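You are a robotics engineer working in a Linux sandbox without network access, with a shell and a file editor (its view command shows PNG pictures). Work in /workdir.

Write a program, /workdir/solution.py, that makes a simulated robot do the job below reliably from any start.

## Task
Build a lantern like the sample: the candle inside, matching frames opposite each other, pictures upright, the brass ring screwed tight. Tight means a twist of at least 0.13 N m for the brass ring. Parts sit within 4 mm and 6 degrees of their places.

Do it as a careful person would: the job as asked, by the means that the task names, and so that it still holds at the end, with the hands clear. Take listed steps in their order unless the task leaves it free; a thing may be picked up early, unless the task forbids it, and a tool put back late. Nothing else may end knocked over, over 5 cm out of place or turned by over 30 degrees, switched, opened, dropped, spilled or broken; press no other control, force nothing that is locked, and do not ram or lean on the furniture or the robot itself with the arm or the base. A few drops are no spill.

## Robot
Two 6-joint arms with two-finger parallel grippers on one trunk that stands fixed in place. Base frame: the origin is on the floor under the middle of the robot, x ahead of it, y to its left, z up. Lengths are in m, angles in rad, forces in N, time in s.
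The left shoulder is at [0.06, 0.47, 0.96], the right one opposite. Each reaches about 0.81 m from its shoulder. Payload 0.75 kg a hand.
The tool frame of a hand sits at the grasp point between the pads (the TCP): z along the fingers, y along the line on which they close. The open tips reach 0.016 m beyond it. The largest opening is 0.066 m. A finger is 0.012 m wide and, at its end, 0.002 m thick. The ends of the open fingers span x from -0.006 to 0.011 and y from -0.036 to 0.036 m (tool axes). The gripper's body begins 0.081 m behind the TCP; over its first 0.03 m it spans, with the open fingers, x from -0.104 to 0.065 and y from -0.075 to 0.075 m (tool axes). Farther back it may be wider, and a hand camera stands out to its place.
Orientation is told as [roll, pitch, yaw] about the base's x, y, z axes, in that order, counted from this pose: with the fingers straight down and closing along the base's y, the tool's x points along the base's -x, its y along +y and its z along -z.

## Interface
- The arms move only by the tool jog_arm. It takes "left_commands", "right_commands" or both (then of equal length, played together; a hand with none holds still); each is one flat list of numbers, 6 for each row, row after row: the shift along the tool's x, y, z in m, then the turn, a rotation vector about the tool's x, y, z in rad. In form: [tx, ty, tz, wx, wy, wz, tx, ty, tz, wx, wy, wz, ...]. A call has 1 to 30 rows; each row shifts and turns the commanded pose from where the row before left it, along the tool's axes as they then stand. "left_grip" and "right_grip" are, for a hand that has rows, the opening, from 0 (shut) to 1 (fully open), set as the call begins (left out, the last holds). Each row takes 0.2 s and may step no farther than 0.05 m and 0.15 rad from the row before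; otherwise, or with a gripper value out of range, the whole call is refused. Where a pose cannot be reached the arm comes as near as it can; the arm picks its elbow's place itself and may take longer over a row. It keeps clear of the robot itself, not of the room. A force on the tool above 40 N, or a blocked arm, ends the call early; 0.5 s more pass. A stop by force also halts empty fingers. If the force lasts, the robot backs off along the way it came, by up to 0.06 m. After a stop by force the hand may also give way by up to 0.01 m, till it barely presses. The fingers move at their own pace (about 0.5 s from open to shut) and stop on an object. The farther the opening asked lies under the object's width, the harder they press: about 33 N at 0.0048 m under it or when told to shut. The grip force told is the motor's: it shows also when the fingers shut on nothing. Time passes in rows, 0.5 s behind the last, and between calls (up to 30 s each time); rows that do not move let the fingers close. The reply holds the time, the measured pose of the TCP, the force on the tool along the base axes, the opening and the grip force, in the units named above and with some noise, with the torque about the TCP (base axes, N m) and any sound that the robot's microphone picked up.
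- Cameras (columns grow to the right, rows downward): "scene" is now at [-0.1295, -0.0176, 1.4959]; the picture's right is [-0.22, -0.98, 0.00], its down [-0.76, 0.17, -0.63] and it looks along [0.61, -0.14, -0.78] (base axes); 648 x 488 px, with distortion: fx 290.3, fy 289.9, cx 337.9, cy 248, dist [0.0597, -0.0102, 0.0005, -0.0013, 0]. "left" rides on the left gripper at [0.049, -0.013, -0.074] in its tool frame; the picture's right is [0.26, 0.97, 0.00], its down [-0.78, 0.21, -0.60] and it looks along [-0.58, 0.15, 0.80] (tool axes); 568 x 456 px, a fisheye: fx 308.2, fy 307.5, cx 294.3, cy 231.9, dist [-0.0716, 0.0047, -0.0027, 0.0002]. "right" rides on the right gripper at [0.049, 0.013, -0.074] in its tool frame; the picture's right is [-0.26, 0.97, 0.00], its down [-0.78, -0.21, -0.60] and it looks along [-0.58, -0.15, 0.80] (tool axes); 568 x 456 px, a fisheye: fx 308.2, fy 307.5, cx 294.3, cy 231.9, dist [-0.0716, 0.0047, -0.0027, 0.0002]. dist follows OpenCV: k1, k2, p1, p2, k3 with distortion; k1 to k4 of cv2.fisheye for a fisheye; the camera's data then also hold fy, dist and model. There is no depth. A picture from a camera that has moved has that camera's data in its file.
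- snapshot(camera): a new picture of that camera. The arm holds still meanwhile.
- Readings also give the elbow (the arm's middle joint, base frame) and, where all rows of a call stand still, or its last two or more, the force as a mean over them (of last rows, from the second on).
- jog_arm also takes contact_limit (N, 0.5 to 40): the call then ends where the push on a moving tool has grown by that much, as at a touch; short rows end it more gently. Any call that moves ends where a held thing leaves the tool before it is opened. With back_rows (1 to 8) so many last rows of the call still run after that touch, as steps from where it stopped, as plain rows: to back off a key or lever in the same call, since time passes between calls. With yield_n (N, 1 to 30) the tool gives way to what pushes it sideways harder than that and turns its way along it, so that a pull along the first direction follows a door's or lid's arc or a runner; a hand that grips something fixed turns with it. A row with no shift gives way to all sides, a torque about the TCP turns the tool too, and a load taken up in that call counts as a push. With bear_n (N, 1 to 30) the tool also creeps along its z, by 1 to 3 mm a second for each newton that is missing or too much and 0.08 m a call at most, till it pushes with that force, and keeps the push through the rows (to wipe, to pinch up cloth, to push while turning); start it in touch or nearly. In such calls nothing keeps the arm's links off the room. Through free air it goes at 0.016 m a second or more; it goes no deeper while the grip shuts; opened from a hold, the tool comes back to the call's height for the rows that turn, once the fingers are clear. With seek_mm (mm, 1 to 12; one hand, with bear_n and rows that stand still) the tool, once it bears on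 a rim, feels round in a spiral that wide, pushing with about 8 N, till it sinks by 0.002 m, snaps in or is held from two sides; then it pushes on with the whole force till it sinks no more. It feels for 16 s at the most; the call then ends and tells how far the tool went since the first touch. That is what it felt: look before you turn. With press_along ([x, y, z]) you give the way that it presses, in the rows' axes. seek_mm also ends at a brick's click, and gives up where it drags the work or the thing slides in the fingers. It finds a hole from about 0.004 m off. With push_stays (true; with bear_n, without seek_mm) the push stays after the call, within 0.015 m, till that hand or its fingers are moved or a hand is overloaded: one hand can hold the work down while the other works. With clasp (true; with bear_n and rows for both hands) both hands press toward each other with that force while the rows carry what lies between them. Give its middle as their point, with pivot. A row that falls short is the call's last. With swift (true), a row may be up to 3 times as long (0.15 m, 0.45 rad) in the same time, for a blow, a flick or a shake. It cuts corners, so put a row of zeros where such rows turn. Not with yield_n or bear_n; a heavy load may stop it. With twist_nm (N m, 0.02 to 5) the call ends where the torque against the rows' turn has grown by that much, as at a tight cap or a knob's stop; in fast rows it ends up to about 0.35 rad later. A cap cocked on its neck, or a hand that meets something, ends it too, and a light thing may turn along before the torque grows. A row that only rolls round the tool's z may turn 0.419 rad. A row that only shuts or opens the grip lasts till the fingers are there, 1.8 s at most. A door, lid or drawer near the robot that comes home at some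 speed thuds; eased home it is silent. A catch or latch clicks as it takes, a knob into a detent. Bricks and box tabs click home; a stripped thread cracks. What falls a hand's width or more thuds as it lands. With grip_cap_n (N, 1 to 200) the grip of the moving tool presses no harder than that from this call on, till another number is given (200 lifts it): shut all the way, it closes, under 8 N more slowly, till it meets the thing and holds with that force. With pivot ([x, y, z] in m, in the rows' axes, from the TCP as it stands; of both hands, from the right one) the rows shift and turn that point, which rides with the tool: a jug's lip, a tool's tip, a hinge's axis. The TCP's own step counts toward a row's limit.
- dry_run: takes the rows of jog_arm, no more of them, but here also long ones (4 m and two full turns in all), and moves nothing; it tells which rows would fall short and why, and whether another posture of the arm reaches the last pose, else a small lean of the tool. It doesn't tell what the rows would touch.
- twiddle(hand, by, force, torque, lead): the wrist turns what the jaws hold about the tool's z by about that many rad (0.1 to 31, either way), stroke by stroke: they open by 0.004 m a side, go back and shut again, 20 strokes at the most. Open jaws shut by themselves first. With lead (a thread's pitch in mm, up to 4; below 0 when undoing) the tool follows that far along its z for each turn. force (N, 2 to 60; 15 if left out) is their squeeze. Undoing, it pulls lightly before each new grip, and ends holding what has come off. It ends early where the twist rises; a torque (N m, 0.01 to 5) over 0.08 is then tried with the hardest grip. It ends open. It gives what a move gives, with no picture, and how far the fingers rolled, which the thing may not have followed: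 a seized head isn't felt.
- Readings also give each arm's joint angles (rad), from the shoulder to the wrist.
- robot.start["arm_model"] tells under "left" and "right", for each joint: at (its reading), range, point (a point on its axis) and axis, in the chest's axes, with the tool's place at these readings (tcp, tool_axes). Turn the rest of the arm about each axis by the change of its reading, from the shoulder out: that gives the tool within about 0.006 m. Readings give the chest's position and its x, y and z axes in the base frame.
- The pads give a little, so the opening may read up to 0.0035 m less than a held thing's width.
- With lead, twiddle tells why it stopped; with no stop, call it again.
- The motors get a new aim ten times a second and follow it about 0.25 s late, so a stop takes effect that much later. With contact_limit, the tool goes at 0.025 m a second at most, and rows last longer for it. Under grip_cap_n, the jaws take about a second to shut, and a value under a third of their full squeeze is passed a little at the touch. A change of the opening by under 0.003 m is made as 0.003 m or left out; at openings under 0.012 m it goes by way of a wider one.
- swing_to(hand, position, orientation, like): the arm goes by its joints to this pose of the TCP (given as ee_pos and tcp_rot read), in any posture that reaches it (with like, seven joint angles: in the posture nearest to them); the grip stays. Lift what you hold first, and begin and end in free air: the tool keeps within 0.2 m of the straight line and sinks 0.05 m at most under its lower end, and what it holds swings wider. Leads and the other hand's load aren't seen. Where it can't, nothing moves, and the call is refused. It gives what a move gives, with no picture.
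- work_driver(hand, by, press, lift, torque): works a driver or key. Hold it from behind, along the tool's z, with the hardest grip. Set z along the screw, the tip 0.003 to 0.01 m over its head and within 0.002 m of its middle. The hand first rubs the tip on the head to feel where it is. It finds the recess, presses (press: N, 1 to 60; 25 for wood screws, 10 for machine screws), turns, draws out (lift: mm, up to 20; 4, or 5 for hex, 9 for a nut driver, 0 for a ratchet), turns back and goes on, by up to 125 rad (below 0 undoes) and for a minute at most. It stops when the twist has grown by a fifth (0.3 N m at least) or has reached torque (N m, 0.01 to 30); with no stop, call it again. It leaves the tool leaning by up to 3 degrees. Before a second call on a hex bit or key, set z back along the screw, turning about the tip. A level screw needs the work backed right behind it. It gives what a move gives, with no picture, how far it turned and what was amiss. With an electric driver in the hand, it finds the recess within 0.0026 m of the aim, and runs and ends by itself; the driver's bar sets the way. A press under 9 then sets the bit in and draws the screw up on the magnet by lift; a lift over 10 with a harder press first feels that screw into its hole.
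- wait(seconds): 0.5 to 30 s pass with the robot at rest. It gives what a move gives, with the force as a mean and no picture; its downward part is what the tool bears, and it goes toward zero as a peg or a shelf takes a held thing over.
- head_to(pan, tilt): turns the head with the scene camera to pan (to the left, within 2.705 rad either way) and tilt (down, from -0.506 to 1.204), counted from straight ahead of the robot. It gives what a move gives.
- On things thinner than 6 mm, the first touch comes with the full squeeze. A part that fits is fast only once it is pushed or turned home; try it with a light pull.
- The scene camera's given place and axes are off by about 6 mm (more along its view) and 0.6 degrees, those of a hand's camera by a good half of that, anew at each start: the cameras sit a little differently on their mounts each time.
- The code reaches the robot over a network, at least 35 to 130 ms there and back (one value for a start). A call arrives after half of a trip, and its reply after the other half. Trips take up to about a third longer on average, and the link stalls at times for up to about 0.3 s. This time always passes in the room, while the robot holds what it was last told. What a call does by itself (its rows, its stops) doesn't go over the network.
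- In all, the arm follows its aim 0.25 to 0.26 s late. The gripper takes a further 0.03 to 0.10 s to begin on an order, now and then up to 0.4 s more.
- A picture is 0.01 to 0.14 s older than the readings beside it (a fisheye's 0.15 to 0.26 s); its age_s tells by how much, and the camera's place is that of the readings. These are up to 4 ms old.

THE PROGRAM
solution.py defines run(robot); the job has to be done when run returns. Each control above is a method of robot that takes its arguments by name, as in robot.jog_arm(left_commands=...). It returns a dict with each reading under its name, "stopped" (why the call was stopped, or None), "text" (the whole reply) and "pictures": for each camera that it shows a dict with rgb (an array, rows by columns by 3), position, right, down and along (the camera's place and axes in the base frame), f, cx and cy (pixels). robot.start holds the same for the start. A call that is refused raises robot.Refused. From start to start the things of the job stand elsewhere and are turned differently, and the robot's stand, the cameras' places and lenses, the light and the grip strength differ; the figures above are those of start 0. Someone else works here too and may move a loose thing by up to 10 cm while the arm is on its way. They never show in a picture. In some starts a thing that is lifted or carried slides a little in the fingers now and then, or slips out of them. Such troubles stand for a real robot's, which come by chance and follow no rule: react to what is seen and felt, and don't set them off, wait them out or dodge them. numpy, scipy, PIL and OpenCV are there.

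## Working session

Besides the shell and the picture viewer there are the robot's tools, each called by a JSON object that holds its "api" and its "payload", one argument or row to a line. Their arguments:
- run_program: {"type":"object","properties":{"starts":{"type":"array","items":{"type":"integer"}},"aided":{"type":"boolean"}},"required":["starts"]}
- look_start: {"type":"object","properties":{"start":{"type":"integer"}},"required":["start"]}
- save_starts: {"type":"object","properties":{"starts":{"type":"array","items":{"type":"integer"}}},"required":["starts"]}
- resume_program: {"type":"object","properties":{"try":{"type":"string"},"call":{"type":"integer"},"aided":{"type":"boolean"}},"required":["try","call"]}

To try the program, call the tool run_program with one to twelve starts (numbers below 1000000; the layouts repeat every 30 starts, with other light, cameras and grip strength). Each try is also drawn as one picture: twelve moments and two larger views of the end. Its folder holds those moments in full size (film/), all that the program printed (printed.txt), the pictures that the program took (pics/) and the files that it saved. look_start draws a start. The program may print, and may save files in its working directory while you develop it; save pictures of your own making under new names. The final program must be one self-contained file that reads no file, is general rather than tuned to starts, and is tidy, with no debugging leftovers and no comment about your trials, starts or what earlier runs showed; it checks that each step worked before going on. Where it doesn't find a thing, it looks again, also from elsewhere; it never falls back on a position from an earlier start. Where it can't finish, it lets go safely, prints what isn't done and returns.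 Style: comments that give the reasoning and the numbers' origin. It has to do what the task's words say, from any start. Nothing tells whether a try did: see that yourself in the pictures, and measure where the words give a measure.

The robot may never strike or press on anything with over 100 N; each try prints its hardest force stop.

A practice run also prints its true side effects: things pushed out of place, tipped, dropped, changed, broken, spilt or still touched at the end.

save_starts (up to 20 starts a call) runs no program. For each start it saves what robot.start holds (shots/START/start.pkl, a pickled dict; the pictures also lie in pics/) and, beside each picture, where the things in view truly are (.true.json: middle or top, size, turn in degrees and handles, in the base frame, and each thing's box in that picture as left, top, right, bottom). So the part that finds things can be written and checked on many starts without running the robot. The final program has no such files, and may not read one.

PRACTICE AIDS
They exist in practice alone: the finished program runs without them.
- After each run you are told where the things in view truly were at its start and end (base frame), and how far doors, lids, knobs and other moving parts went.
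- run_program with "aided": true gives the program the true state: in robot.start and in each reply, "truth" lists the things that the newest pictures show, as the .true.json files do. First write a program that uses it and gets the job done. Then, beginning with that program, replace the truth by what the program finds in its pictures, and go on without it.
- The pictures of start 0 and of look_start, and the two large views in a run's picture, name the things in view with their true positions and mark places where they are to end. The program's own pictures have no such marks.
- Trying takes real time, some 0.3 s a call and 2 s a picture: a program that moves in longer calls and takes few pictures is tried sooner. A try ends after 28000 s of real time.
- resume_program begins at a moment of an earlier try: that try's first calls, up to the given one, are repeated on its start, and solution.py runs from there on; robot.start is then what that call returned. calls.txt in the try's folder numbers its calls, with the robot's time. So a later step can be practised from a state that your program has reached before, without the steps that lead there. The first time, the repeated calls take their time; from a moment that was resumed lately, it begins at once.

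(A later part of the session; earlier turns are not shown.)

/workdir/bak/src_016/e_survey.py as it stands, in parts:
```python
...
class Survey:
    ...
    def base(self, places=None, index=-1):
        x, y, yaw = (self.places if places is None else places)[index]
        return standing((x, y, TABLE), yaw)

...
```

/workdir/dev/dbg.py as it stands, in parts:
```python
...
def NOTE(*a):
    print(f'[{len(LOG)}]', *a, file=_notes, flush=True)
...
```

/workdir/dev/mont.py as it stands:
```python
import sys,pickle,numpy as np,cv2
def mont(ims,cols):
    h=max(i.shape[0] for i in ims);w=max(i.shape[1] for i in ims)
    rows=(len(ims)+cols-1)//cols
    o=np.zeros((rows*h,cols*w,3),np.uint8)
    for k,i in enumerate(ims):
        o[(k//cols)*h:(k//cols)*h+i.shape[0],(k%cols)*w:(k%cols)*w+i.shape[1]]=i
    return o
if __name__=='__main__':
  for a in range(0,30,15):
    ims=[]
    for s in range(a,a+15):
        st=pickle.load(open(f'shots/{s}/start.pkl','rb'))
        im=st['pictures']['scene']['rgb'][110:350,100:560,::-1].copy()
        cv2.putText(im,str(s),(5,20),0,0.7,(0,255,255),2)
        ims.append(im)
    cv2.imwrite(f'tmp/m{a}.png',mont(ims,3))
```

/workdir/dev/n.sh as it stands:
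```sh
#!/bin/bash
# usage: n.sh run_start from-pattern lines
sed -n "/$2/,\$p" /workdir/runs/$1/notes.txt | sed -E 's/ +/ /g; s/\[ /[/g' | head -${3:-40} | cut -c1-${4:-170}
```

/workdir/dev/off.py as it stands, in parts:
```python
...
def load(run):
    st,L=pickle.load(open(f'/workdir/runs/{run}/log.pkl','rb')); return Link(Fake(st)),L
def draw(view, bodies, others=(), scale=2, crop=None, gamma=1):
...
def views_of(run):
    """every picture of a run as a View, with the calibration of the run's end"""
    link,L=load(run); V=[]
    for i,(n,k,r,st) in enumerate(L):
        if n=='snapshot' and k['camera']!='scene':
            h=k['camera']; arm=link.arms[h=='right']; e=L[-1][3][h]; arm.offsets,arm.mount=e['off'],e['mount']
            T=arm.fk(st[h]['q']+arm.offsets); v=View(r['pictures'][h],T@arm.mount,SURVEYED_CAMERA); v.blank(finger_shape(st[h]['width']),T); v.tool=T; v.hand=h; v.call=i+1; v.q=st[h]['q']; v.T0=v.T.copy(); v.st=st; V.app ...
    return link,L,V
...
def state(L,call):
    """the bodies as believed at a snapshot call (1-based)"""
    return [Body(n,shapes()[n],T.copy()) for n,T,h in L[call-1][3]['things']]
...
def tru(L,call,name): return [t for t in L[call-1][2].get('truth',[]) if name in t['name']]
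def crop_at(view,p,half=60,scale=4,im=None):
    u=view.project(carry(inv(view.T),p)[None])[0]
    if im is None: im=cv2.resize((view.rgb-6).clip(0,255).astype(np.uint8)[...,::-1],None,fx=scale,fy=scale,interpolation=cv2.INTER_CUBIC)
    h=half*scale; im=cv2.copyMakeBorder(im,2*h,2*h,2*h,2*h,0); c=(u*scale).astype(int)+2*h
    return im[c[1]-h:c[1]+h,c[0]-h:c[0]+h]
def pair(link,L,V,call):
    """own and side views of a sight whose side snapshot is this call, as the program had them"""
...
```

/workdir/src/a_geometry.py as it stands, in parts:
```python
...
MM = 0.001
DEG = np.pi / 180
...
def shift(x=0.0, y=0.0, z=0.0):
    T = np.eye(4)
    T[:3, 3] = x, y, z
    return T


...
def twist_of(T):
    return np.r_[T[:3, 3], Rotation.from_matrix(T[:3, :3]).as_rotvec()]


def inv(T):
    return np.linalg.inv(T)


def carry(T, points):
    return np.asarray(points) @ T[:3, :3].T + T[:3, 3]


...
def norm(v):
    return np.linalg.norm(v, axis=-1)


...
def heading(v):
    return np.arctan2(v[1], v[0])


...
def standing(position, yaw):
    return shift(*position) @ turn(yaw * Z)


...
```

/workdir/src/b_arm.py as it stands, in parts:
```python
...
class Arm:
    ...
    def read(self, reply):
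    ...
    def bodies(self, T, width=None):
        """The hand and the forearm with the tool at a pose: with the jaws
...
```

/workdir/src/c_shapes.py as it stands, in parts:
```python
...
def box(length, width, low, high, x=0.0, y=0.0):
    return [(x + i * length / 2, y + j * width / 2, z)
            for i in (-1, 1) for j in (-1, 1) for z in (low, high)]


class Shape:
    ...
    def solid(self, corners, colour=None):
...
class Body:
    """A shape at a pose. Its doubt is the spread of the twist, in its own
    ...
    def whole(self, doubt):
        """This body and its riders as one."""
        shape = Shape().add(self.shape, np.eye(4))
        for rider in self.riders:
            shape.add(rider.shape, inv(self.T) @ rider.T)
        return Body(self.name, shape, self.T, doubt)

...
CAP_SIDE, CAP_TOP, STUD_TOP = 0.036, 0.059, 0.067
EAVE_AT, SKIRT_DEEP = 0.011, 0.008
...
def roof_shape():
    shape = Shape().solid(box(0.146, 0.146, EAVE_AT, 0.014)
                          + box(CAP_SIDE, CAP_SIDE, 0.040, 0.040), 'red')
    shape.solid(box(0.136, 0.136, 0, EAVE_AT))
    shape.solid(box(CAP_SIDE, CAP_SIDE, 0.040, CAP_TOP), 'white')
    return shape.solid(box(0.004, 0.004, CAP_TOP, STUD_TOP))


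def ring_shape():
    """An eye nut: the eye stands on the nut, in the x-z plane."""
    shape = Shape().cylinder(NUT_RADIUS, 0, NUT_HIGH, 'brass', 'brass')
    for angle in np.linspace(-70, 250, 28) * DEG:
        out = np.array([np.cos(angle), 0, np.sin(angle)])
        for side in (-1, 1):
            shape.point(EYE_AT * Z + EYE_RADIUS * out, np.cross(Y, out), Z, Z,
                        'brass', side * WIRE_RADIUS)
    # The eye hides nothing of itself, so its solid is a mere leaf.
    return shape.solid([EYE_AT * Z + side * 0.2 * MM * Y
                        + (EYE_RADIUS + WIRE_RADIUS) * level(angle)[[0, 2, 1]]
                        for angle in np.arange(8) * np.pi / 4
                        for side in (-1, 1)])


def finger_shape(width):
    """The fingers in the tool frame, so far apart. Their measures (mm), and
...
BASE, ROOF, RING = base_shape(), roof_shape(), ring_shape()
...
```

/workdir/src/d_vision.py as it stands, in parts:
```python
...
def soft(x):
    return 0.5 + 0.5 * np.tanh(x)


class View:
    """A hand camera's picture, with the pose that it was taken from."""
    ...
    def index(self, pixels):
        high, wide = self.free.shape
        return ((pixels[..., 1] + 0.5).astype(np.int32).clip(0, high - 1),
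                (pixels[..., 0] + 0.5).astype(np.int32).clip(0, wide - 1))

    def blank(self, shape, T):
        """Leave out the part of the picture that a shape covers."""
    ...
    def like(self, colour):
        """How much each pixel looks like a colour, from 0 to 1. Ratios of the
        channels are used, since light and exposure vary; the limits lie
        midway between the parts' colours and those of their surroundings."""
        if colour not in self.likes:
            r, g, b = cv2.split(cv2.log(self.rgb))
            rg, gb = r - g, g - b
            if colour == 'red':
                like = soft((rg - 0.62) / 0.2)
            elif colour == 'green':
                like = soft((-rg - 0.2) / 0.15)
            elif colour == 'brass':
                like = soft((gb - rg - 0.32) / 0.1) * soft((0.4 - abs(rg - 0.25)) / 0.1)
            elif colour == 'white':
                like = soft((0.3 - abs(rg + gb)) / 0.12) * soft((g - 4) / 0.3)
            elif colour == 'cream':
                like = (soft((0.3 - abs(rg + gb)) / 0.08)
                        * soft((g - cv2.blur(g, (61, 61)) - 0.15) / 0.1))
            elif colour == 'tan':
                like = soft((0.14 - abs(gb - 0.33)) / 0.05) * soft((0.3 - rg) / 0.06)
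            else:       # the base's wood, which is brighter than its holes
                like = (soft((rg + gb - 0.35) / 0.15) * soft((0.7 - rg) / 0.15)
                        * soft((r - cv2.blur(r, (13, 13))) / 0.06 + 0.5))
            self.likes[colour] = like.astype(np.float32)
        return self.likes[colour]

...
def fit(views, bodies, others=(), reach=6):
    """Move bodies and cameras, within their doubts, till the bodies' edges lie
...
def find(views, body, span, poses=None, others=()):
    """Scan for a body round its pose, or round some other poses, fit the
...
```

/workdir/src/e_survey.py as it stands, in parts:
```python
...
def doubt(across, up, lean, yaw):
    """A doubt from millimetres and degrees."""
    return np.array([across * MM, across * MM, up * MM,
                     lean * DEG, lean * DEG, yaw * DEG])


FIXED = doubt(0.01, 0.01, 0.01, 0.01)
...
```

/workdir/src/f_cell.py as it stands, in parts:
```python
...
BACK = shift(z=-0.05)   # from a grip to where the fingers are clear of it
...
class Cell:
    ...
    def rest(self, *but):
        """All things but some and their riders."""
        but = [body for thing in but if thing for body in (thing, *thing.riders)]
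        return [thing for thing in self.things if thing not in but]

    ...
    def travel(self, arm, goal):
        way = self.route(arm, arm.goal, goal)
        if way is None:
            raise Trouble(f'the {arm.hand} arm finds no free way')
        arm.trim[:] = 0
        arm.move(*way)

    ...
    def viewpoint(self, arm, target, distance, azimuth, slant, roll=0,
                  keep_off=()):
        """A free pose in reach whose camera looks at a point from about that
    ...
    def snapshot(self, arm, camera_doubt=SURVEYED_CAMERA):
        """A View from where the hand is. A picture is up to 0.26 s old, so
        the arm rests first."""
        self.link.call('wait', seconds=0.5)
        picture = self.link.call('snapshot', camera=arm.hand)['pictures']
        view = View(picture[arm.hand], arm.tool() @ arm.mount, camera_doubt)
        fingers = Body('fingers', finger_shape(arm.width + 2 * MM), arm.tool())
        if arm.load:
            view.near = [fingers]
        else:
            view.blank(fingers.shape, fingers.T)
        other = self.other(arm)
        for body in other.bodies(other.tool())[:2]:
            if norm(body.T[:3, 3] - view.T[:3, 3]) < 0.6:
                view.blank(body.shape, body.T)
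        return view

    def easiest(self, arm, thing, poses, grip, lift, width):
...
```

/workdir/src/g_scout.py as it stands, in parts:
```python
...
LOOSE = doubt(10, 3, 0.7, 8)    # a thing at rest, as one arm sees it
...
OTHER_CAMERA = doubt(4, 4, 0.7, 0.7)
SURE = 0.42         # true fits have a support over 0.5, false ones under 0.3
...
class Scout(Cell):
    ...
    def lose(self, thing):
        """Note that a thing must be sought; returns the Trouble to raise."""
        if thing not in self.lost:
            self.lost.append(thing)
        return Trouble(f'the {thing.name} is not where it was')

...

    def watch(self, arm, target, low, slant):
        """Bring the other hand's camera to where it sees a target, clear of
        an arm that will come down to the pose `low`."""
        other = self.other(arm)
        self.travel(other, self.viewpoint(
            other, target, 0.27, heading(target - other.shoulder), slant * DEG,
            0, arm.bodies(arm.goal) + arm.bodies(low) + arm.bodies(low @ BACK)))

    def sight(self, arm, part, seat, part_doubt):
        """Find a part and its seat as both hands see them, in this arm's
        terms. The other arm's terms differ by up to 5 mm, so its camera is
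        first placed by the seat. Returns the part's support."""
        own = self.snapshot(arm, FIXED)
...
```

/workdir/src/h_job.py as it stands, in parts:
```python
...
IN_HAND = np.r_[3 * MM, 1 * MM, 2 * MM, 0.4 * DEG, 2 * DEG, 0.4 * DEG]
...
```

```bash
cd /workdir; ls runs/017_start33 runs/017_start33/film; dev/n.sh 017_start33 "===== roof" 40 220; dev/n.sh 017_start34 "===== roof" 30 220; cat dev/dry.py dev/dryall.sh dev/fake.py; cat tmp/v.py
```

```text
runs/017_start33:
calls.txt
film
film.png
log.pkl
notes.txt
pics
printed.txt
solution.py

runs/017_start33/film:
00_0s.png
01_42s.png
02_94s.png
03_135s.png
04_192s.png
05_275s.png
06_429s.png
07_595s.png
08_739s.png
09_866s.png
10_1065s.png
11_1136s.png
[715] ===== roof right tilt 0 0.0
[720] match roof 0.78 [0.19 -0.21 -0.16 -3.96 1.18 -0.88]
[723] take miss [-0.72 0.13 0.31 2.54 -0.84 -3.21]
[724] width 0.0355 33.5
[725] lifted [-0.89 0.93 -2.43] [-0.8 -1.7 -8.2]
[731] sight 0.69 [-0.93 -0. -2.57 -1.23 16.31 -1.02] 0.64 [0.5 -4.59 -0.74 -1.36 1.44 -12.87] [3.8 0.45 3.83]
[736] sight 0.63 [-0.07 0.09 -0.09 0.34 0.55 -0.39] 0.61 [0.29 -14.19 -1.78 10.9 9.98 -6.52] [1.19 8.34 22.08]
[739] hover [-0.55 -0.46 3.64 -2.38 -1.64 -4.02]
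[740] try 0 [2.1 -1.36 -1.32 -4.03 -7.83 0.27]
[741] half [1.64 -1.17 -3.32 -4.85 -8.96 0.04]
[742] down [2.88 -0.92 -4.54 -4.81 -11.73 0.55]
[748] sight 0.65 [-1.35 -0.63 3.08 -12.08 -57.25 -3.41] 0.66 [-2.24 2.37 -1.28 15.47 13.09 0.06] [0.3 8.99 21.64]
[748] final [-1.77 -1.21 4.43 -25.19 -41.8 -3. ]
[718] ===== roof right tilt 0 0.0
[723] match roof 0.81 [-0.08 -0.31 -0.16 -1.27 3.89 1.39]
[726] take miss [0.61 -1.43 1.29 7.17 6.05 1.9 ]
[727] width 0.0357 23.1
[728] lifted [-1.26 -0.59 -2.94] [-0.8 1.2 -7.6]
[734] sight 0.67 [0.44 -0.52 0.79 -5.22 -1.83 -4.47] 0.66 [2.61 -9.02 -0.66 1.71 10.85 1.12] [-1.23 -1.69 8.15]
[739] sight 0.58 [-0.14 -0.44 0.09 -2.57 -1.69 1.57] 0.66 [3.05 -11.77 -0.74 13.41 7.98 3.5 ] [-7.37 6.47 24.98]
[742] hover [1.14 -0.2 4.67 -4.3 -1.94 -5.09]
[743] try 0 [1.21 -0.11 -0.65 -0.53 -6.73 2.92]
[748] sight 0.6 [-0.33 -0.16 0.99 5.08 7.77 2.19] 0.66 [2.37 -4.67 0.3 12.21 1.62 -1.64] [-6.28 4.27 30.61]
[751] hover [-1.22 0.77 3.15 0.59 3.74 0.54]
[752] try 1 [1.71 -0.72 0.05 -7.47 -7.38 0.95]
[757] sight 0.61 [-0.11 0.01 1.59 0.11 1.8 -2.82] 0.64 [-0.43 0.1 0.59 5.63 1.88 5.73] [-9.06 6.18 31.65]
[760] hover [0.89 -0.85 4.2 -4.08 -2.06 -0.97]
[761] try 2 [2.16 0.21 -1.38 0. -7.54 4.14]
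[762] half [2.65 -0.17 -1.67 -1.49 -9.16 4.2 ]
[767] sight 0.59 [-0.62 0.11 1.41 7.74 21.39 -0.9 ] 0.65 [-2.31 3.23 0.16 -6.7 12.4 19.97] [-12.32 5.71 27.65]
[770] hover [-0.34 0.2 2.96 0.63 4.3 2.49]
[771] try 3 [1.37 0.27 -2.31 3.06 -0.3 1.21]
[772] half [2.72 -0.51 -2.3 -0.02 -6.15 0.57]
[777] sight 0.65 [0.02 -0.92 2.37 3.74 4.08 -0.33] 0.64 [-0.28 6.35 -2.15 -48.69 -27.07 2.33] [-8.23 -6.95 11.55]
[780] hover [-0.54 0.71 2.08 1.27 -0.22 1.53]
[781] try 4 [1.07 0.05 0.23 -3.07 -4.69 2.67]
[786] sight 0.58 [0.43 0.28 1.5 -1.04 -4.45 1.57] 0.65 [2.89 -9.63 0.75 12.89 6.6 -1.89] [-11.71 0.69 26.19]
[789] hover [-0. -0.47 2.64 -0.71 -2.01 -1.95]
[790] try 5 [0.42 -1.68 -0.72 -3.49 -7.56 -0.62]
[795] TROUBLE the base is not where it was
[802] match base 0.77 [386.84 -62.63 750.97]
[809] sight 0.64 [0.08 -0.35 0.64 0.27 1.23 -1.23] 0.68 [0.87 -7.29 -1.6 -21.25 7.72 7.15] [-3.65 -1.33 5.42]
[814] sight 0.65 [-0.02 -0.13 -0.53 -0.53 0.83 0.11] 0.68 [2.91 -3.51 -0.62 -0.92 -3.61 1.27] [-2.33 -4.11 7.31]
# dry run of solution.py on the kinematic fake, with vision replaced by the truth
import os,sys,traceback; sys.path.insert(0,'/workdir/dev'); os.makedirs(f'/workdir/tmp/dry{sys.argv[1]}',exist_ok=True); os.chdir(f'/workdir/tmp/dry{sys.argv[1]}')
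exec(open('/workdir/dev/off.py').read()); import fake
for s in map(int,sys.argv[1:]):
    ns={}; exec(compile(open('/workdir/solution.py').read(),'solution.py','exec'),ns); seen=set(); rng=np.random.default_rng(s); S=s; s%=30
    def find_(views,body,*a,**k):
        n={'base':'lantern base','board':'slotted board','roof':'lantern roof','candle':'cream candle','ring':'brass ring','sample':'sample lantern'}.get(body.name)
        body.support=1
        if n and n not in seen:
            seen.add(n)
            if n=='sample lantern':
                try: body.T=TT(one(s,n),.897)
                except IndexError: body.T=TT(one(s,'lantern roof'),.897); body.T=shift(y=-.2)@body.T@turn(rng.uniform(0,2)*Z)
            elif n=='brass ring':
                t=one(s,n); body.T=standing(t['centre'],t['yaw']*DEG)@turn(t['tilt']*DEG*X)@shift(z=-.0237)
            else: body.T=TT(one(s,n),.756 if n in('lantern roof','cream candle') else .75) if s!=27 or n!='slotted board' else standing((.49,.2,.75),-1.57)
        elif n=='brass ring' and 5*DEG<lean_of(body.T)<30*DEG: body.T=standing((*body.T[:2,3],.756),heading(body.T[:,0]))
        elif 'frame' in body.name and not ns['CELL'][0].things: body.support=1-.5*((len(ns['CELL'][0].board.riders)<6)!=('white' in body.name))
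        return np.eye(12)*1e-4
    ns['find']=find_; ns['fit']=lambda v,b,*a,**k: [find_(v,x) for x in b][0]
    ns['View'].spots=lambda self,c,h:[np.array(one(s,'brass ring')['centre']) if 'brass ring' not in seen else ns['CELL'][0].ring.T[:3,3]]
    ns['Arm'].band=lambda self,q:(np.zeros(6),np.zeros(6)); ns['STIFFNESS']=1e9; ns['save_log']=lambda r:0
    ns['Survey'].add=lambda self,arm,base,*a: base; ns['Survey'].worst=lambda *a:0
    t0=time.time(); R=fake.Robot(s,ns,None); R.turn_left=rng.uniform(2,2.5)*2*np.pi
    take=ns['Job'].take
    def take_(self,arm,thing,grip,jaws,*a): R.want=jaws.least+.002; return take(self,arm,thing,grip,jaws,*a)
    ns['Job'].take=take_
    roll=ns['Arm'].roll
    def roll_(self,angle):
        R.turn_left-=angle; roll(self,angle); self.torque=np.array([0,0,.5*(R.turn_left<0)])
    ns['Arm'].roll=roll_
    try: ns['run'](R)
    except Exception: traceback.print_exc()
    print(S,'calls',R.n,round(time.time()-t0,1),' '.join(l.split('=====')[1].strip().replace('tilt ','').replace('-0.0','').replace(' 0.0','').replace('left','L').replace('right','R').replace('white ','').replace('green ','').replace('frame','f').replace('post','p')+',' for l in open(ns['_notes'].name) if '=====' in l),flush=True)
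cd /workdir; (python3 dev/dry.py $(seq 0 14) > tmp/d1.txt 2>&1 & python3 dev/dry.py $(seq 15 29) > tmp/d2.txt 2>&1; wait); cat tmp/d1.txt tmp/d2.txt
# an ideal kinematic stand-in for the robot, to catch plain bugs before a run
import pickle, numpy as np, sys, time
from scipy.spatial.transform import Rotation
class Robot:
    class Refused(Exception): pass
    def __init__(s, start, ns, truth=None):
        s.start=pickle.load(open(f'/workdir/shots/{start}/start.pkl','rb')); s.ns=ns
        s.start['truth']=truth; s.link=ns['Link'](s); s.T={a.hand:a.fk(a.q) for a in s.link.arms}; s.w={'left':.066,'right':.066}; s.n=0
    def reply(s):
        r=dict(s.start); r['right_ft_torque']=[0,0,0]; r['pictures']={}; r['stopped']=None; r['text']=''
        for a in s.link.arms:
            q=a.ik(s.T[a.hand])*a.sense; r[a.hand+'_joint angles']=np.insert(q,2,0); r[a.hand+'_ee_pos']=s.T[a.hand][:3,3]; r[a.hand+'_gripper_width']=s.w[a.hand]
        s.n+=1; return r
    def swing_to(s,hand,position,orientation):
        T=np.eye(4); T[:3,:3]=Rotation.from_euler('xyz',orientation).as_matrix()@np.diag([-1,1,-1]); T[:3,3]=position; s.T[hand]=T; return s.reply()
    def jog_arm(s,**k):
        for h in s.T:
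            for row in np.reshape(k.get(h+'_commands',[]),(-1,6)): s.T[h]=s.T[h]@s.ns['twist'](row)
            if h+'_grip' in k: s.w[h]=k[h+'_grip']*.066 or s.want
        return s.reply()
    def wait(s,seconds): return s.reply()
    def snapshot(s,camera): return dict(pictures={camera:s.start['pictures'][camera]},text='',stopped=None)
exec(open('/workdir/dev/off.py').read())
cases=[]
for run in ('017_start35','017_start31','017_start33','017_start34','016_start30','016_start37'):
  link,L,V=views_of(run); n=0
  for v in V:
    c=v.call
    if v.hand=='left' and L[c-3][0]=='snapshot' and any(t[0]=='ring' and t[2] for t in v.st['things']) and tru(L,c,'brass') and tru(L,c,'brass')[0]['centre'][2]<.8435:
        cases.append((run,c,link,L,V))
def go(lim,DB,verbose=True):
  out=[]
  for run,c,link,L,V in cases:
    for dx,dz in ((0,0),(-1.5,0),(1.5,0),(0,2),(0,-2)):
        own,side=pair(link,L,V,c); B=state(L,c); roof=[b for b in B if b.name=='roof'][0]; ring=[b for b in B if b.name=='ring'][0]
        tool=own.st['tool']; yaw=heading(ring.T[:,0])
        ring.T=standing(carry(roof.T,(STUD_TOP-.003)*Z),yaw)@shift(dx*MM,0,dz*MM)
        ring.shape=Shape().add(RING,np.eye(4))
        if lim is not None:
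            n=32+2*6; ring.shape.colours=['x' if (k<32 or 64<=k<len(RING.colours)-56) else 'brass' for k in range(len(RING.colours))]
            for v in (own,side):
                r,g,b=cv2.split(cv2.log(v.rgb)); rg,gb=r-g,g-b
                v.likes['x']=(soft((gb-rg-lim)/.1)*soft((.4-abs(rg-.25))/.1)).astype(np.float32)
        roof.doubt=FIXED; T0=roof.T; find([side],roof,.012,None,[ring]); side.T,roof.T=T0@inv(roof.T)@side.T,T0; roof.doubt=LOOSE; ring.doubt=DB
        for r in (10,5): fit([own,side],[ring,roof],[],r)
        out.append(np.r_[twist_of(inv(standing(carry(roof.T,STUD_TOP*Z),yaw))@ring.T)[[0,1,2,4]]*1e3,ring.support])
    if verbose: print(run,c,np.mean(out[-5:],0),np.std(out[-5:],0)[:3])
  out=np.array(out); print(lim,'rms',np.sqrt((out[:,:2]**2).mean(0)),'max',abs(out[:,:2]).max(0))
T=np.r_[3*MM,1*MM,2*MM,.4*DEG,.4*DEG,.4*DEG]
go(None,T); go(.1,T); go(0,T,False); go(.2,T,False)
```

```bash
cd /workdir; cat > tmp/w.py <<'E'
exec(open('/workdir/dev/off.py').read())
link,L,V=views_of('017_start33')
ims=[]
for c in (731,736,748):
    own,side=pair(link,L,V,c); B=state(L,c)
    for v in (own,side):
        ims.append(draw(v,[],scale=1))
cv2.imwrite('/workdir/tmp/a.png',np.vstack([np.hstack(ims[0::2]),np.hstack(ims[1::2])]))
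E
python3 tmp/w.py
```

```text
(no output)
```

View /workdir/tmp/a.png

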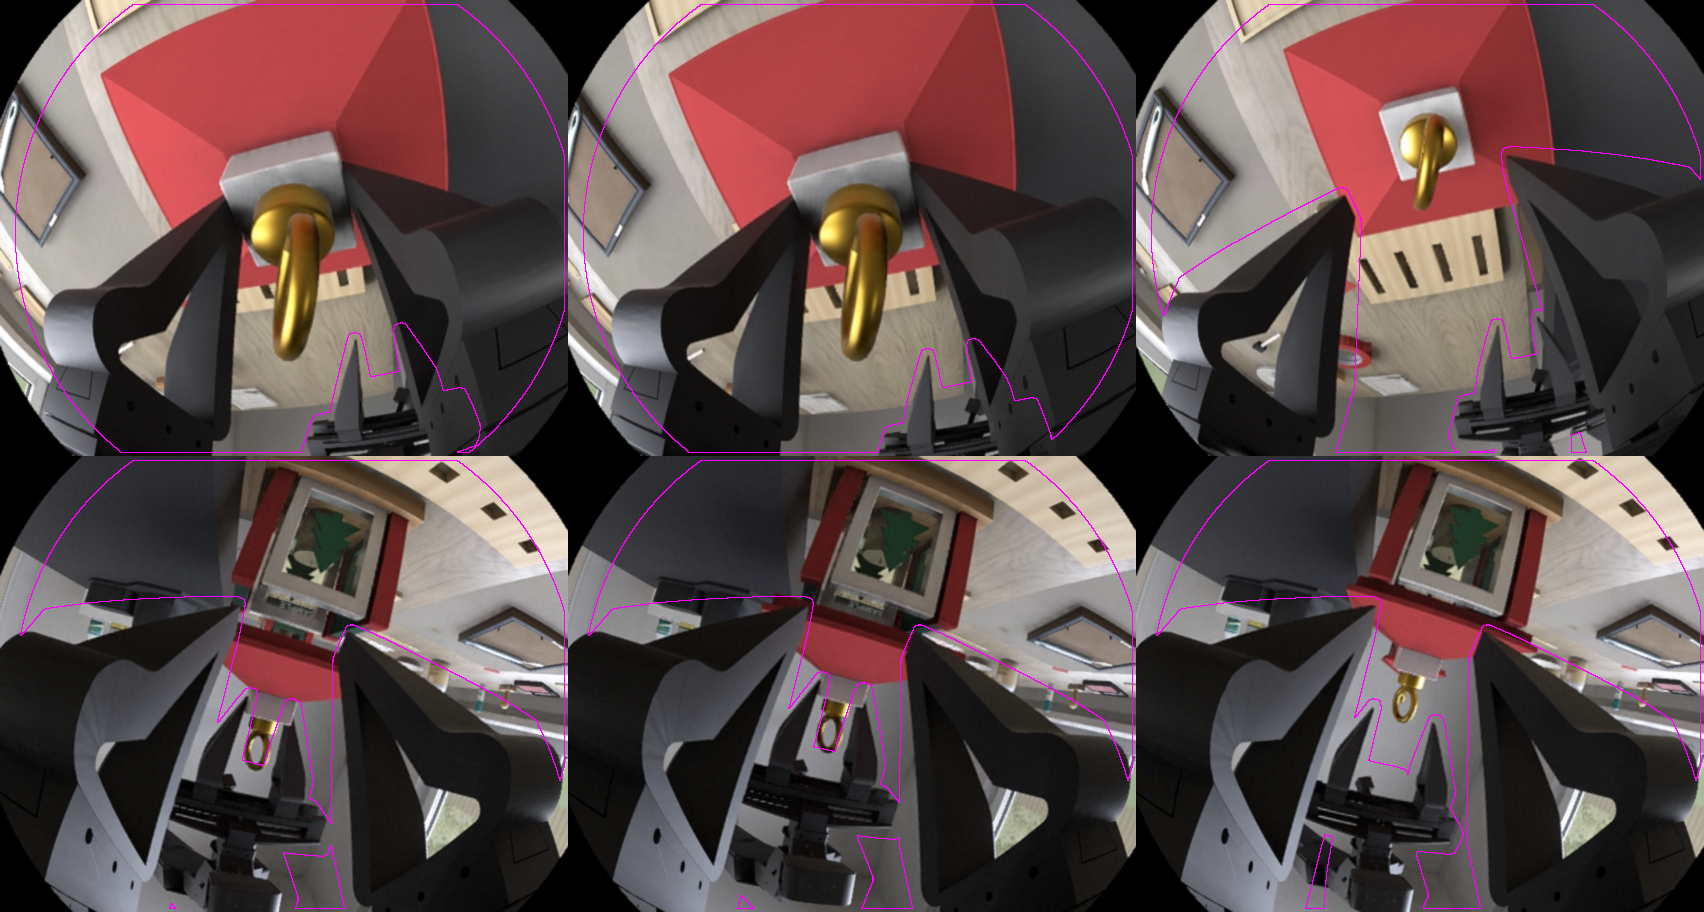

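```bash
cd /workdir; cp -r src bak/src_017; grep -n "TROUBLE\|final" runs/017_start3[1345]/notes.txt | sed -E 's/ +/ /g; s/\[ /[/g; s/runs.017_start//; s/.notes.txt:[0-9]+//' | cut -c1-110
cat > tmp/w.py <<'E'
exec(open('/workdir/dev/off.py').read())
ims=[]
for run,k in (('017_start31',0),('017_start35',0),('017_start33',0),('017_start34',0)):
  link,L,V=views_of(run)
  cs=[v.call for v in V if v.hand=='left' and L[v.call-3][0]=='snapshot' and any(t[0]=='ring' and t[2] for t in v.st['things'])]
  c=cs[1]
  own,side=pair(link,L,V,c); B=state(L,c); ring=[b for b in B if b.name=='ring'][0]
  ims.append(np.vstack([crop_at(own,carry(ring.T,.012*Z),100,2),crop_at(side,carry(ring.T,.005*Z),50,4)]))
cv2.imwrite('/workdir/tmp/a.png',np.hstack(ims))
E
python3 tmp/w.py
```

```text
31:[105] final [0.26 1.3 -0.59 22.3 -17.78 2.83]
31:[311] TROUBLE the ring does not go on the stud
31:[321] TROUBLE the roof is not where it was
31:[334] TROUBLE the left arm finds no place to look from
31:[345] TROUBLE the left arm finds no place to look from
33:[106] final [0.07 1.32 -0.54 38.89 -17.88 0.37]
33:[423] final [0.09 -0.06 0.63 0.87 4.78 1.43]
33:[457] final [0.08 0.06 0.28 -0.46 0.31 6. ]
33:[491] final [-0.38 0.5 0.73 -10.86 13.45 -2.51]
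33:[534] final [0.31 0.11 0.38 0.06 -5.82 -4.16]
33:[570] final [-0.46 -0.03 0.64 -2.86 -0.23 -5.83]
33:[615] final [1.14 2.98 0.77 33.19 -7.07 -4.32]
33:[651] final [-0.22 0.73 0.95 5.38 2.92 -11.62]
33:[715] final [-0.93 -0.2 0.36 -1.62 4.34 -4.67]
33:[748] final [-1.77 -1.21 4.43 -25.19 -41.8 -3. ]
34:[105] final [-2.03 1.36 -3.29 32.14 52.11 -0.06]
34:[175] TROUBLE the right arm was stopped on its way
34:[187] TROUBLE the jaws have missed the ring
34:[445] final [-0.08 -0.21 0.51 -3.12 3.12 -5.27]
34:[479] final [-0.42 0.07 0.33 1.99 -0.14 -6.2 ]
34:[522] final [0.13 0.31 0.27 0.59 2.46 -0.93]
34:[556] final [-0.75 -0.01 0.21 -3.73 6.94 3.57]
34:[592] final [0.48 0.07 0.35 2.23 -1.6 -4.08]
34:[628] final [2.61 4.33 0.5 44.06 -24.25 -2.56]
34:[682] final [-0.41 0.75 0.66 3.17 2.62 0.69]
34:[718] final [2.78 -3.45 -1.06 -28.32 -18.76 -2.62]
34:[795] TROUBLE the base is not where it was
34:[850] TROUBLE the base is not where it was
34:[928] TROUBLE the base is not where it was
34:[1005] TROUBLE the base is not where it was
35:[105] final [1.29 1.55 -1.41 28.4 -25.54 0.3 ]
35:[311] TROUBLE the ring does not go on the stud
35:[321] TROUBLE the roof is not where it was
35:[343] TROUBLE the roof is not to be seen
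35:[362] TROUBLE the roof is not to be seen
```

View /workdir/tmp/a.png

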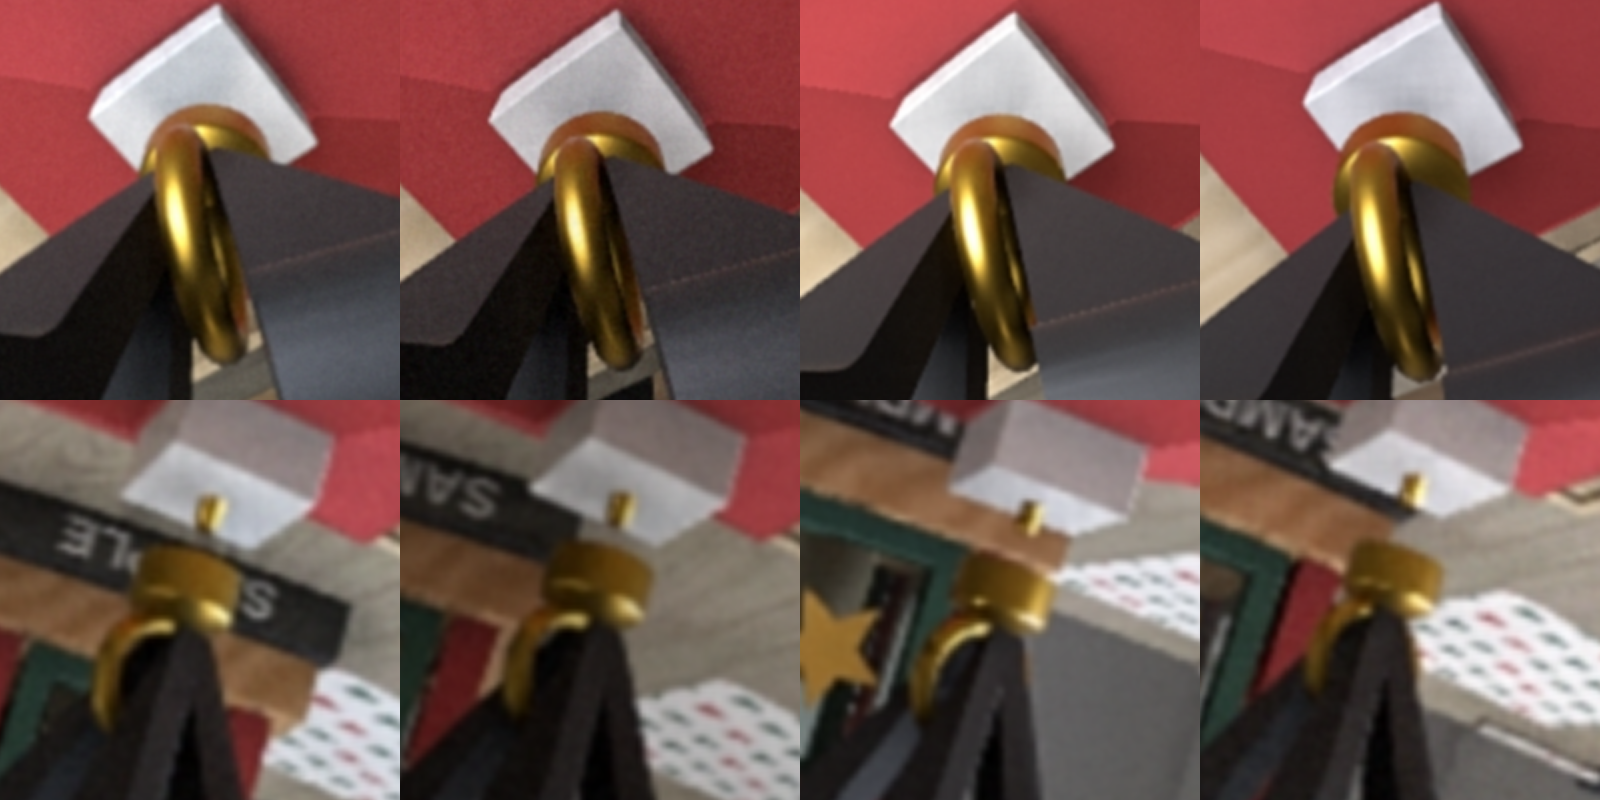

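```bash
cd /workdir; cat > tmp/v.py <<'E'
exec(open('/workdir/dev/off.py').read())
cases=[]
for run in ('017_start35','017_start31','017_start33','017_start34','016_start30','016_start37'):
  link,L,V=views_of(run); n=0
  for v in V:
    c=v.call
    if v.hand=='left' and L[c-3][0]=='snapshot' and any(t[0]=='ring' and t[2] for t in v.st['things']) and tru(L,c,'brass') and tru(L,c,'brass')[0]['centre'][2]<.8435:
        cases.append((run,c,link,L,V))
def go(name,col,DB,near,verbose=False):
  out=[]
  for run,c,link,L,V in cases:
    for dx,dz in ((0,0),(-1.5,0),(1.5,0),(0,2),(0,-2)):
        own,side=pair(link,L,V,c); B=state(L,c); roof=[b for b in B if b.name=='roof'][0]; ring=[b for b in B if b.name=='ring'][0]
        tool=own.st['tool']; yaw=heading(ring.T[:,0])
        if near:
            p=L[c-1][2]['pictures']['left']; e=side.st; side=View(p,side.T,OTHER_CAMERA); side.blank(finger_shape(e['width']+2*MM),e['tool']); side.near=list(own.near)
        ring.T=standing(carry(roof.T,(STUD_TOP-.003)*Z),yaw)@shift(dx*MM,0,dz*MM)
        if col is not None:
            for v in (own,side):
                r,g,b=cv2.split(cv2.log(v.rgb)); rg,gb=r-g,g-b
                v.likes['brass']=col(rg,gb).astype(np.float32)
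        roof.doubt=FIXED; T0=roof.T; find([side],roof,.012,None,[ring]); side.T,roof.T=T0@inv(roof.T)@side.T,T0; roof.doubt=LOOSE; ring.doubt=DB
        for r in (10,5): fit([own,side],[ring,roof],[],r)
        out.append(np.r_[twist_of(inv(standing(carry(roof.T,STUD_TOP*Z),yaw))@ring.T)[[0,1,2,4]]*1e3,ring.support])
    if verbose: print('  ',run,c,np.mean(out[-5:],0),np.std(out[-5:],0)[:3])
  out=np.array(out); print(name,near,'rms',np.sqrt((out[:,:2]**2).mean(0)),'max',abs(out[:,:2]).max(0),'pitch',np.sqrt((out[:,3]**2).mean()).round(1),'sup',out[:,4].mean().round(2),out[:,4].min().round(2))
T=np.r_[3*MM,1*MM,2*MM,.4*DEG,.4*DEG,.4*DEG]
for near in (0,1):
  for nm,DB in (('tight',T),('loose',IN_HAND)):
    go('old '+nm,None,DB,near)
    for lim in (.3,.45): go(f'gb{lim} '+nm,lambda rg,gb:soft((gb-lim)/.1),DB,near,near and lim==.45)
E
python3 tmp/v.py
```

```text
old tight 0 rms [0.72 0.39] max [1.14 0.87] pitch 2.9 sup 0.52 0.42
gb0.3 tight 0 rms [0.44 0.51] max [1.04 1.16] pitch 3.2 sup 0.64 0.59
gb0.45 tight 0 rms [0.67 0.33] max [1.11 0.62] pitch 3.3 sup 0.58 0.53
old loose 0 rms [0.93 0.37] max [2.82 1.13] pitch 18.8 sup 0.52 0.43
gb0.3 loose 0 rms [0.77 0.51] max [1.43 1.13] pitch 21.4 sup 0.65 0.6
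gb0.45 loose 0 rms [0.81 0.31] max [1.47 0.51] pitch 20.2 sup 0.59 0.53
old tight 1 rms [0.63 0.37] max [1.13 0.93] pitch 4.0 sup 0.62 0.51
gb0.3 tight 1 rms [0.57 0.52] max [1.08 1.18] pitch 2.9 sup 0.72 0.66
   017_start35 245 [ 1.02 -0.44 -3.07 -4.09  0.69] [0.   0.01 0.  ]
   017_start31 310 [ 1.07 -0.55 -3.   -6.07  0.64] [0.04 0.02 0.02]
   017_start33 195 [ 0.02  0.23 -2.7  -0.75  0.7 ] [0.01 0.02 0.01]
   017_start34 218 [ 0.14  0.09 -3.32  2.11  0.73] [0.   0.   0.01]
   016_start30 156 [-0.48 -0.01 -1.68  6.68  0.64] [0.42 0.14 0.94]
   016_start37 168 [-0.16 -0.19 -3.65  0.01  0.61] [0.01 0.01 0.03]
gb0.45 tight 1 rms [0.66 0.32] max [1.14 0.58] pitch 4.2 sup 0.67 0.61
old loose 1 rms [0.8  0.33] max [1.35 0.67] pitch 19.7 sup 0.63 0.51
gb0.3 loose 1 rms [0.67 0.51] max [1.41 1.17] pitch 20.3 sup 0.73 0.67
   017_start35 245 [  1.13  -0.45  -3.11 -15.96   0.71] [0. 0. 0.]
   017_start31 310 [  1.32  -0.43  -3.2  -34.52   0.66] [0.01 0.01 0.01]
   017_start33 195 [ 0.03  0.24 -2.7  -1.15  0.7 ] [0.01 0.02 0.01]
   017_start34 218 [ 0.09  0.1  -3.3   7.17  0.72] [0. 0. 0.]
   016_start30 156 [-0.2  -0.11 -2.81 28.31  0.7 ] [0.01 0.   0.  ]
   016_start37 168 [-0.16 -0.18 -3.62 -0.28  0.61] [0.01 0.01 0.02]
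gb0.45 loose 1 rms [0.72 0.29] max [1.33 0.46] pitch 19.6 sup 0.68 0.61
```

```bash
cd /workdir; python3 - <<'E'
import re
def sub(f,a,b,n=1):
    s=open(f).read(); assert s.count(a)>=1,(f,a); open(f,'w').write(s.replace(a,b) if n==0 else s.replace(a,b,n))
# shapes
sub('src/c_shapes.py',"shape.solid(box(0.136, 0.136, 0, EAVE_AT))","shape.solid(box(0.136, 0.136, 0, EAVE_AT + 2 * MM), 'red')     # the skirt")
sub('src/c_shapes.py',"NUT_HIGH, 'brass', 'brass')","NUT_HIGH, 'yellow', 'brass')")
sub('src/d_vision.py',"""            elif colour == 'white':""","""            elif colour == 'yellow':    # brass that mirrors the red roof
                like = soft((gb - 0.35) / 0.1)
            elif colour == 'white':""")
# cell
sub('src/f_cell.py',"""        if arm.load:
            view.near = [fingers]
        else:
            view.blank(fingers.shape, fingers.T)
        other = self.other(arm)
        for body in other.bodies(other.tool())[:2]:
            if norm(body.T[:3, 3] - view.T[:3, 3]) < 0.6:
                view.blank(body.shape, body.T)
        return view
""","""        other = self.other(arm)
        view.near = other.bodies(other.tool(), other.width + 2 * MM)
        if arm.load:
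            view.near.append(fingers)
            arm.load.T = arm.tool() @ arm.hold
        else:
            view.blank(fingers.shape, fingers.T)
        return view
""")
s=open('src/g_scout.py').read()
i=s.index('    def watch(')
s=s[:i]+'''    def watch(self, arm, target, low, distance, slant):
        """Bring the other hand's camera to where it sees a target, clear of
        an arm that will come down to the pose `low`."""
        other = self.other(arm)
        self.travel(other, self.viewpoint(
            other, target, distance, heading(target - other.shoulder),
            slant * DEG, 0,
            arm.bodies(arm.goal) + arm.bodies(low) + arm.bodies(low @ BACK)))

    def sight(self, arm, part, seat, part_doubt, reaches=(10, 5)):
        """Find a part and its seat as both hands see them, in this arm's
        terms. Returns the part's support."""
        own = self.snapshot(arm, FIXED)
        side = self.snapshot(self.other(arm), OTHER_CAMERA)
        seen, under = part.whole(part_doubt), seat.whole(FIXED)
        others = self.rest(part, seat)
        was = side.T
        find([side], under, 0.012, None, others + [seen])
        if under.support < SURE:
            raise self.lose(seat)
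        # The other arm's terms differ by up to 5 mm, so its camera is placed
        # by what both cameras see: the seat, unless the roof covers that.
        drift = seat.T @ inv(under.T)
        if part.shape is ROOF:
            fit([own], [seen], others, 10)
            twin = Body(part.name, seen.shape, seen.T, FIXED)
            camera = side.T
            find([side], twin, 0.012, None, others + [under])
            drift = seen.T @ inv(twin.T) @ side.T @ inv(camera)
            side.T = camera
        side.T, under.T = drift @ side.T, drift @ under.T
        under.doubt = LOOSE
        for reach in reaches:
            fit([own, side], [seen, under], others, reach)
        NOTE('sight', round(seen.support, 2), twist_of(inv(part.T) @ seen.T) * 1e3, round(under.support, 2), twist_of(inv(seat.T) @ under.T) * 1e3, twist_of(inv(was) @ side.T)[:3] * 1e3)
        part.T, seat.T = seen.T, under.T
        return seen.support
'''
open('src/g_scout.py','w').write(s)
E
cat > tmp/w.py <<'E'
exec(open('/workdir/dev/off.py').read())
# post-release check variants
link,L,V=None,None,None
import re
def newpair(link,L,V,c):
    own,side=pair(link,L,V,c); out=[]
    for v,cc in ((own,c-2),(side,c)):
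        n,k,r,st=L[cc-1]; h=k['camera']; e=st[h]; o=st['left' if h=='right' else 'right']; oa=link.arms[h!='right']
        w=View(r['pictures'][h],v.T,v.doubt); w.blank(finger_shape(e['width']+2*MM),e['tool']); w.near=oa.bodies(o['tool'],o['width']+2*MM); out.append(w)
    return out
for run in ('017_start33','017_start34','017_start31','017_start35'):
  link,L,V=views_of(run)
  for l in open(f'/workdir/runs/{run}/notes.txt'):
    if '] final' not in l: continue
    c=int(l[1:l.index(']')]); B=state(L,c); base=[b for b in B if b.name=='base'][0]
    on=[b for b in B if b is not base and norm((inv(base.T)@b.T)[:2,3])<.08]
    tool=L[c-1][3]['left' if L[c-1][1]['camera']=='right' else 'right']['tool']
    cur=[t[0] for t in L[c-7][3].get('things',[]) if t[2]]
    j=c-7
    while 'things' not in L[j][3]: j-=1
    k=[i for i,t in enumerate(L[j][3]['things']) if t[2]][0]; part=B[k]
    if part.name=='roof': continue
    base.riders=[b for b in on if b is not part]; others=[b for b in B if b not in on and b is not base]; res=[]
    for dz in (0,-5,-10):
        own,side=newpair(link,L,V,c); seen=Body('p',part.shape,part.T@shift(z=dz*MM),doubt(.5,4,.5,.5)); under=base.whole(FIXED)
        find([side],under,.012,None,others+[seen]); d=base.T@inv(under.T); side.T,under.T=d@side.T,base.T; under.doubt=LOOSE
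        for r in (6,4): fit([own,side],[seen,under],others,r)
        res.append(f"{seen.support:.2f} z{(twist_of(inv(inv(base.T)@part.T)@inv(under.T)@seen.T)[2]*1e3-dz):5.1f}")
    print(run[-2:],part.name[:7].ljust(7),' | '.join(res))
E
python3 tmp/w.py
```

```text
33 candle  0.50 z -0.4 | 0.50 z  4.6 | 0.50 z  9.6
33 post    0.81 z  0.7 | 0.82 z  5.7 | 0.75 z  1.2
33 post    0.84 z  0.3 | 0.84 z  5.3 | 0.79 z  2.5
33 post    0.83 z  0.8 | 0.83 z  5.8 | 0.83 z 10.8
33 post    0.89 z  0.4 | 0.89 z  5.4 | 0.83 z  5.2
33 green f 0.57 z  0.6 | 0.57 z  5.6 | 0.57 z  4.0
33 white f 0.78 z  0.9 | 0.78 z  5.9 | 0.75 z  2.0
33 white f 0.75 z  1.0 | 0.75 z  6.0 | 0.70 z  1.4
33 green f 0.59 z  0.4 | 0.59 z  5.4 | 0.60 z 10.4
34 candle  0.52 z -0.6 | 0.52 z  4.4 | 0.52 z  9.4
34 post    0.82 z  0.5 | 0.82 z  5.5 | 0.73 z  4.8
34 post    0.75 z  0.3 | 0.75 z  5.3 | 0.75 z 10.2
34 post    0.86 z  0.3 | 0.86 z  5.3 | 0.86 z 10.3
34 post    0.87 z  0.2 | 0.87 z  5.2 | 0.87 z 10.2
34 green f 0.65 z  0.4 | 0.65 z  5.4 | 0.63 z  3.8
34 white f 0.66 z  0.7 | 0.66 z  5.7 | 0.71 z  2.6
34 white f 0.74 z  0.6 | 0.74 z  5.6 | 0.72 z  1.3
34 green f 0.61 z  0.3 | 0.61 z  5.3 | 0.61 z 10.3
31 candle  0.55 z -0.5 | 0.55 z  4.5 | 0.55 z  9.5
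35 candle  0.64 z -1.2 | 0.64 z  3.8 | 0.65 z  8.7
```

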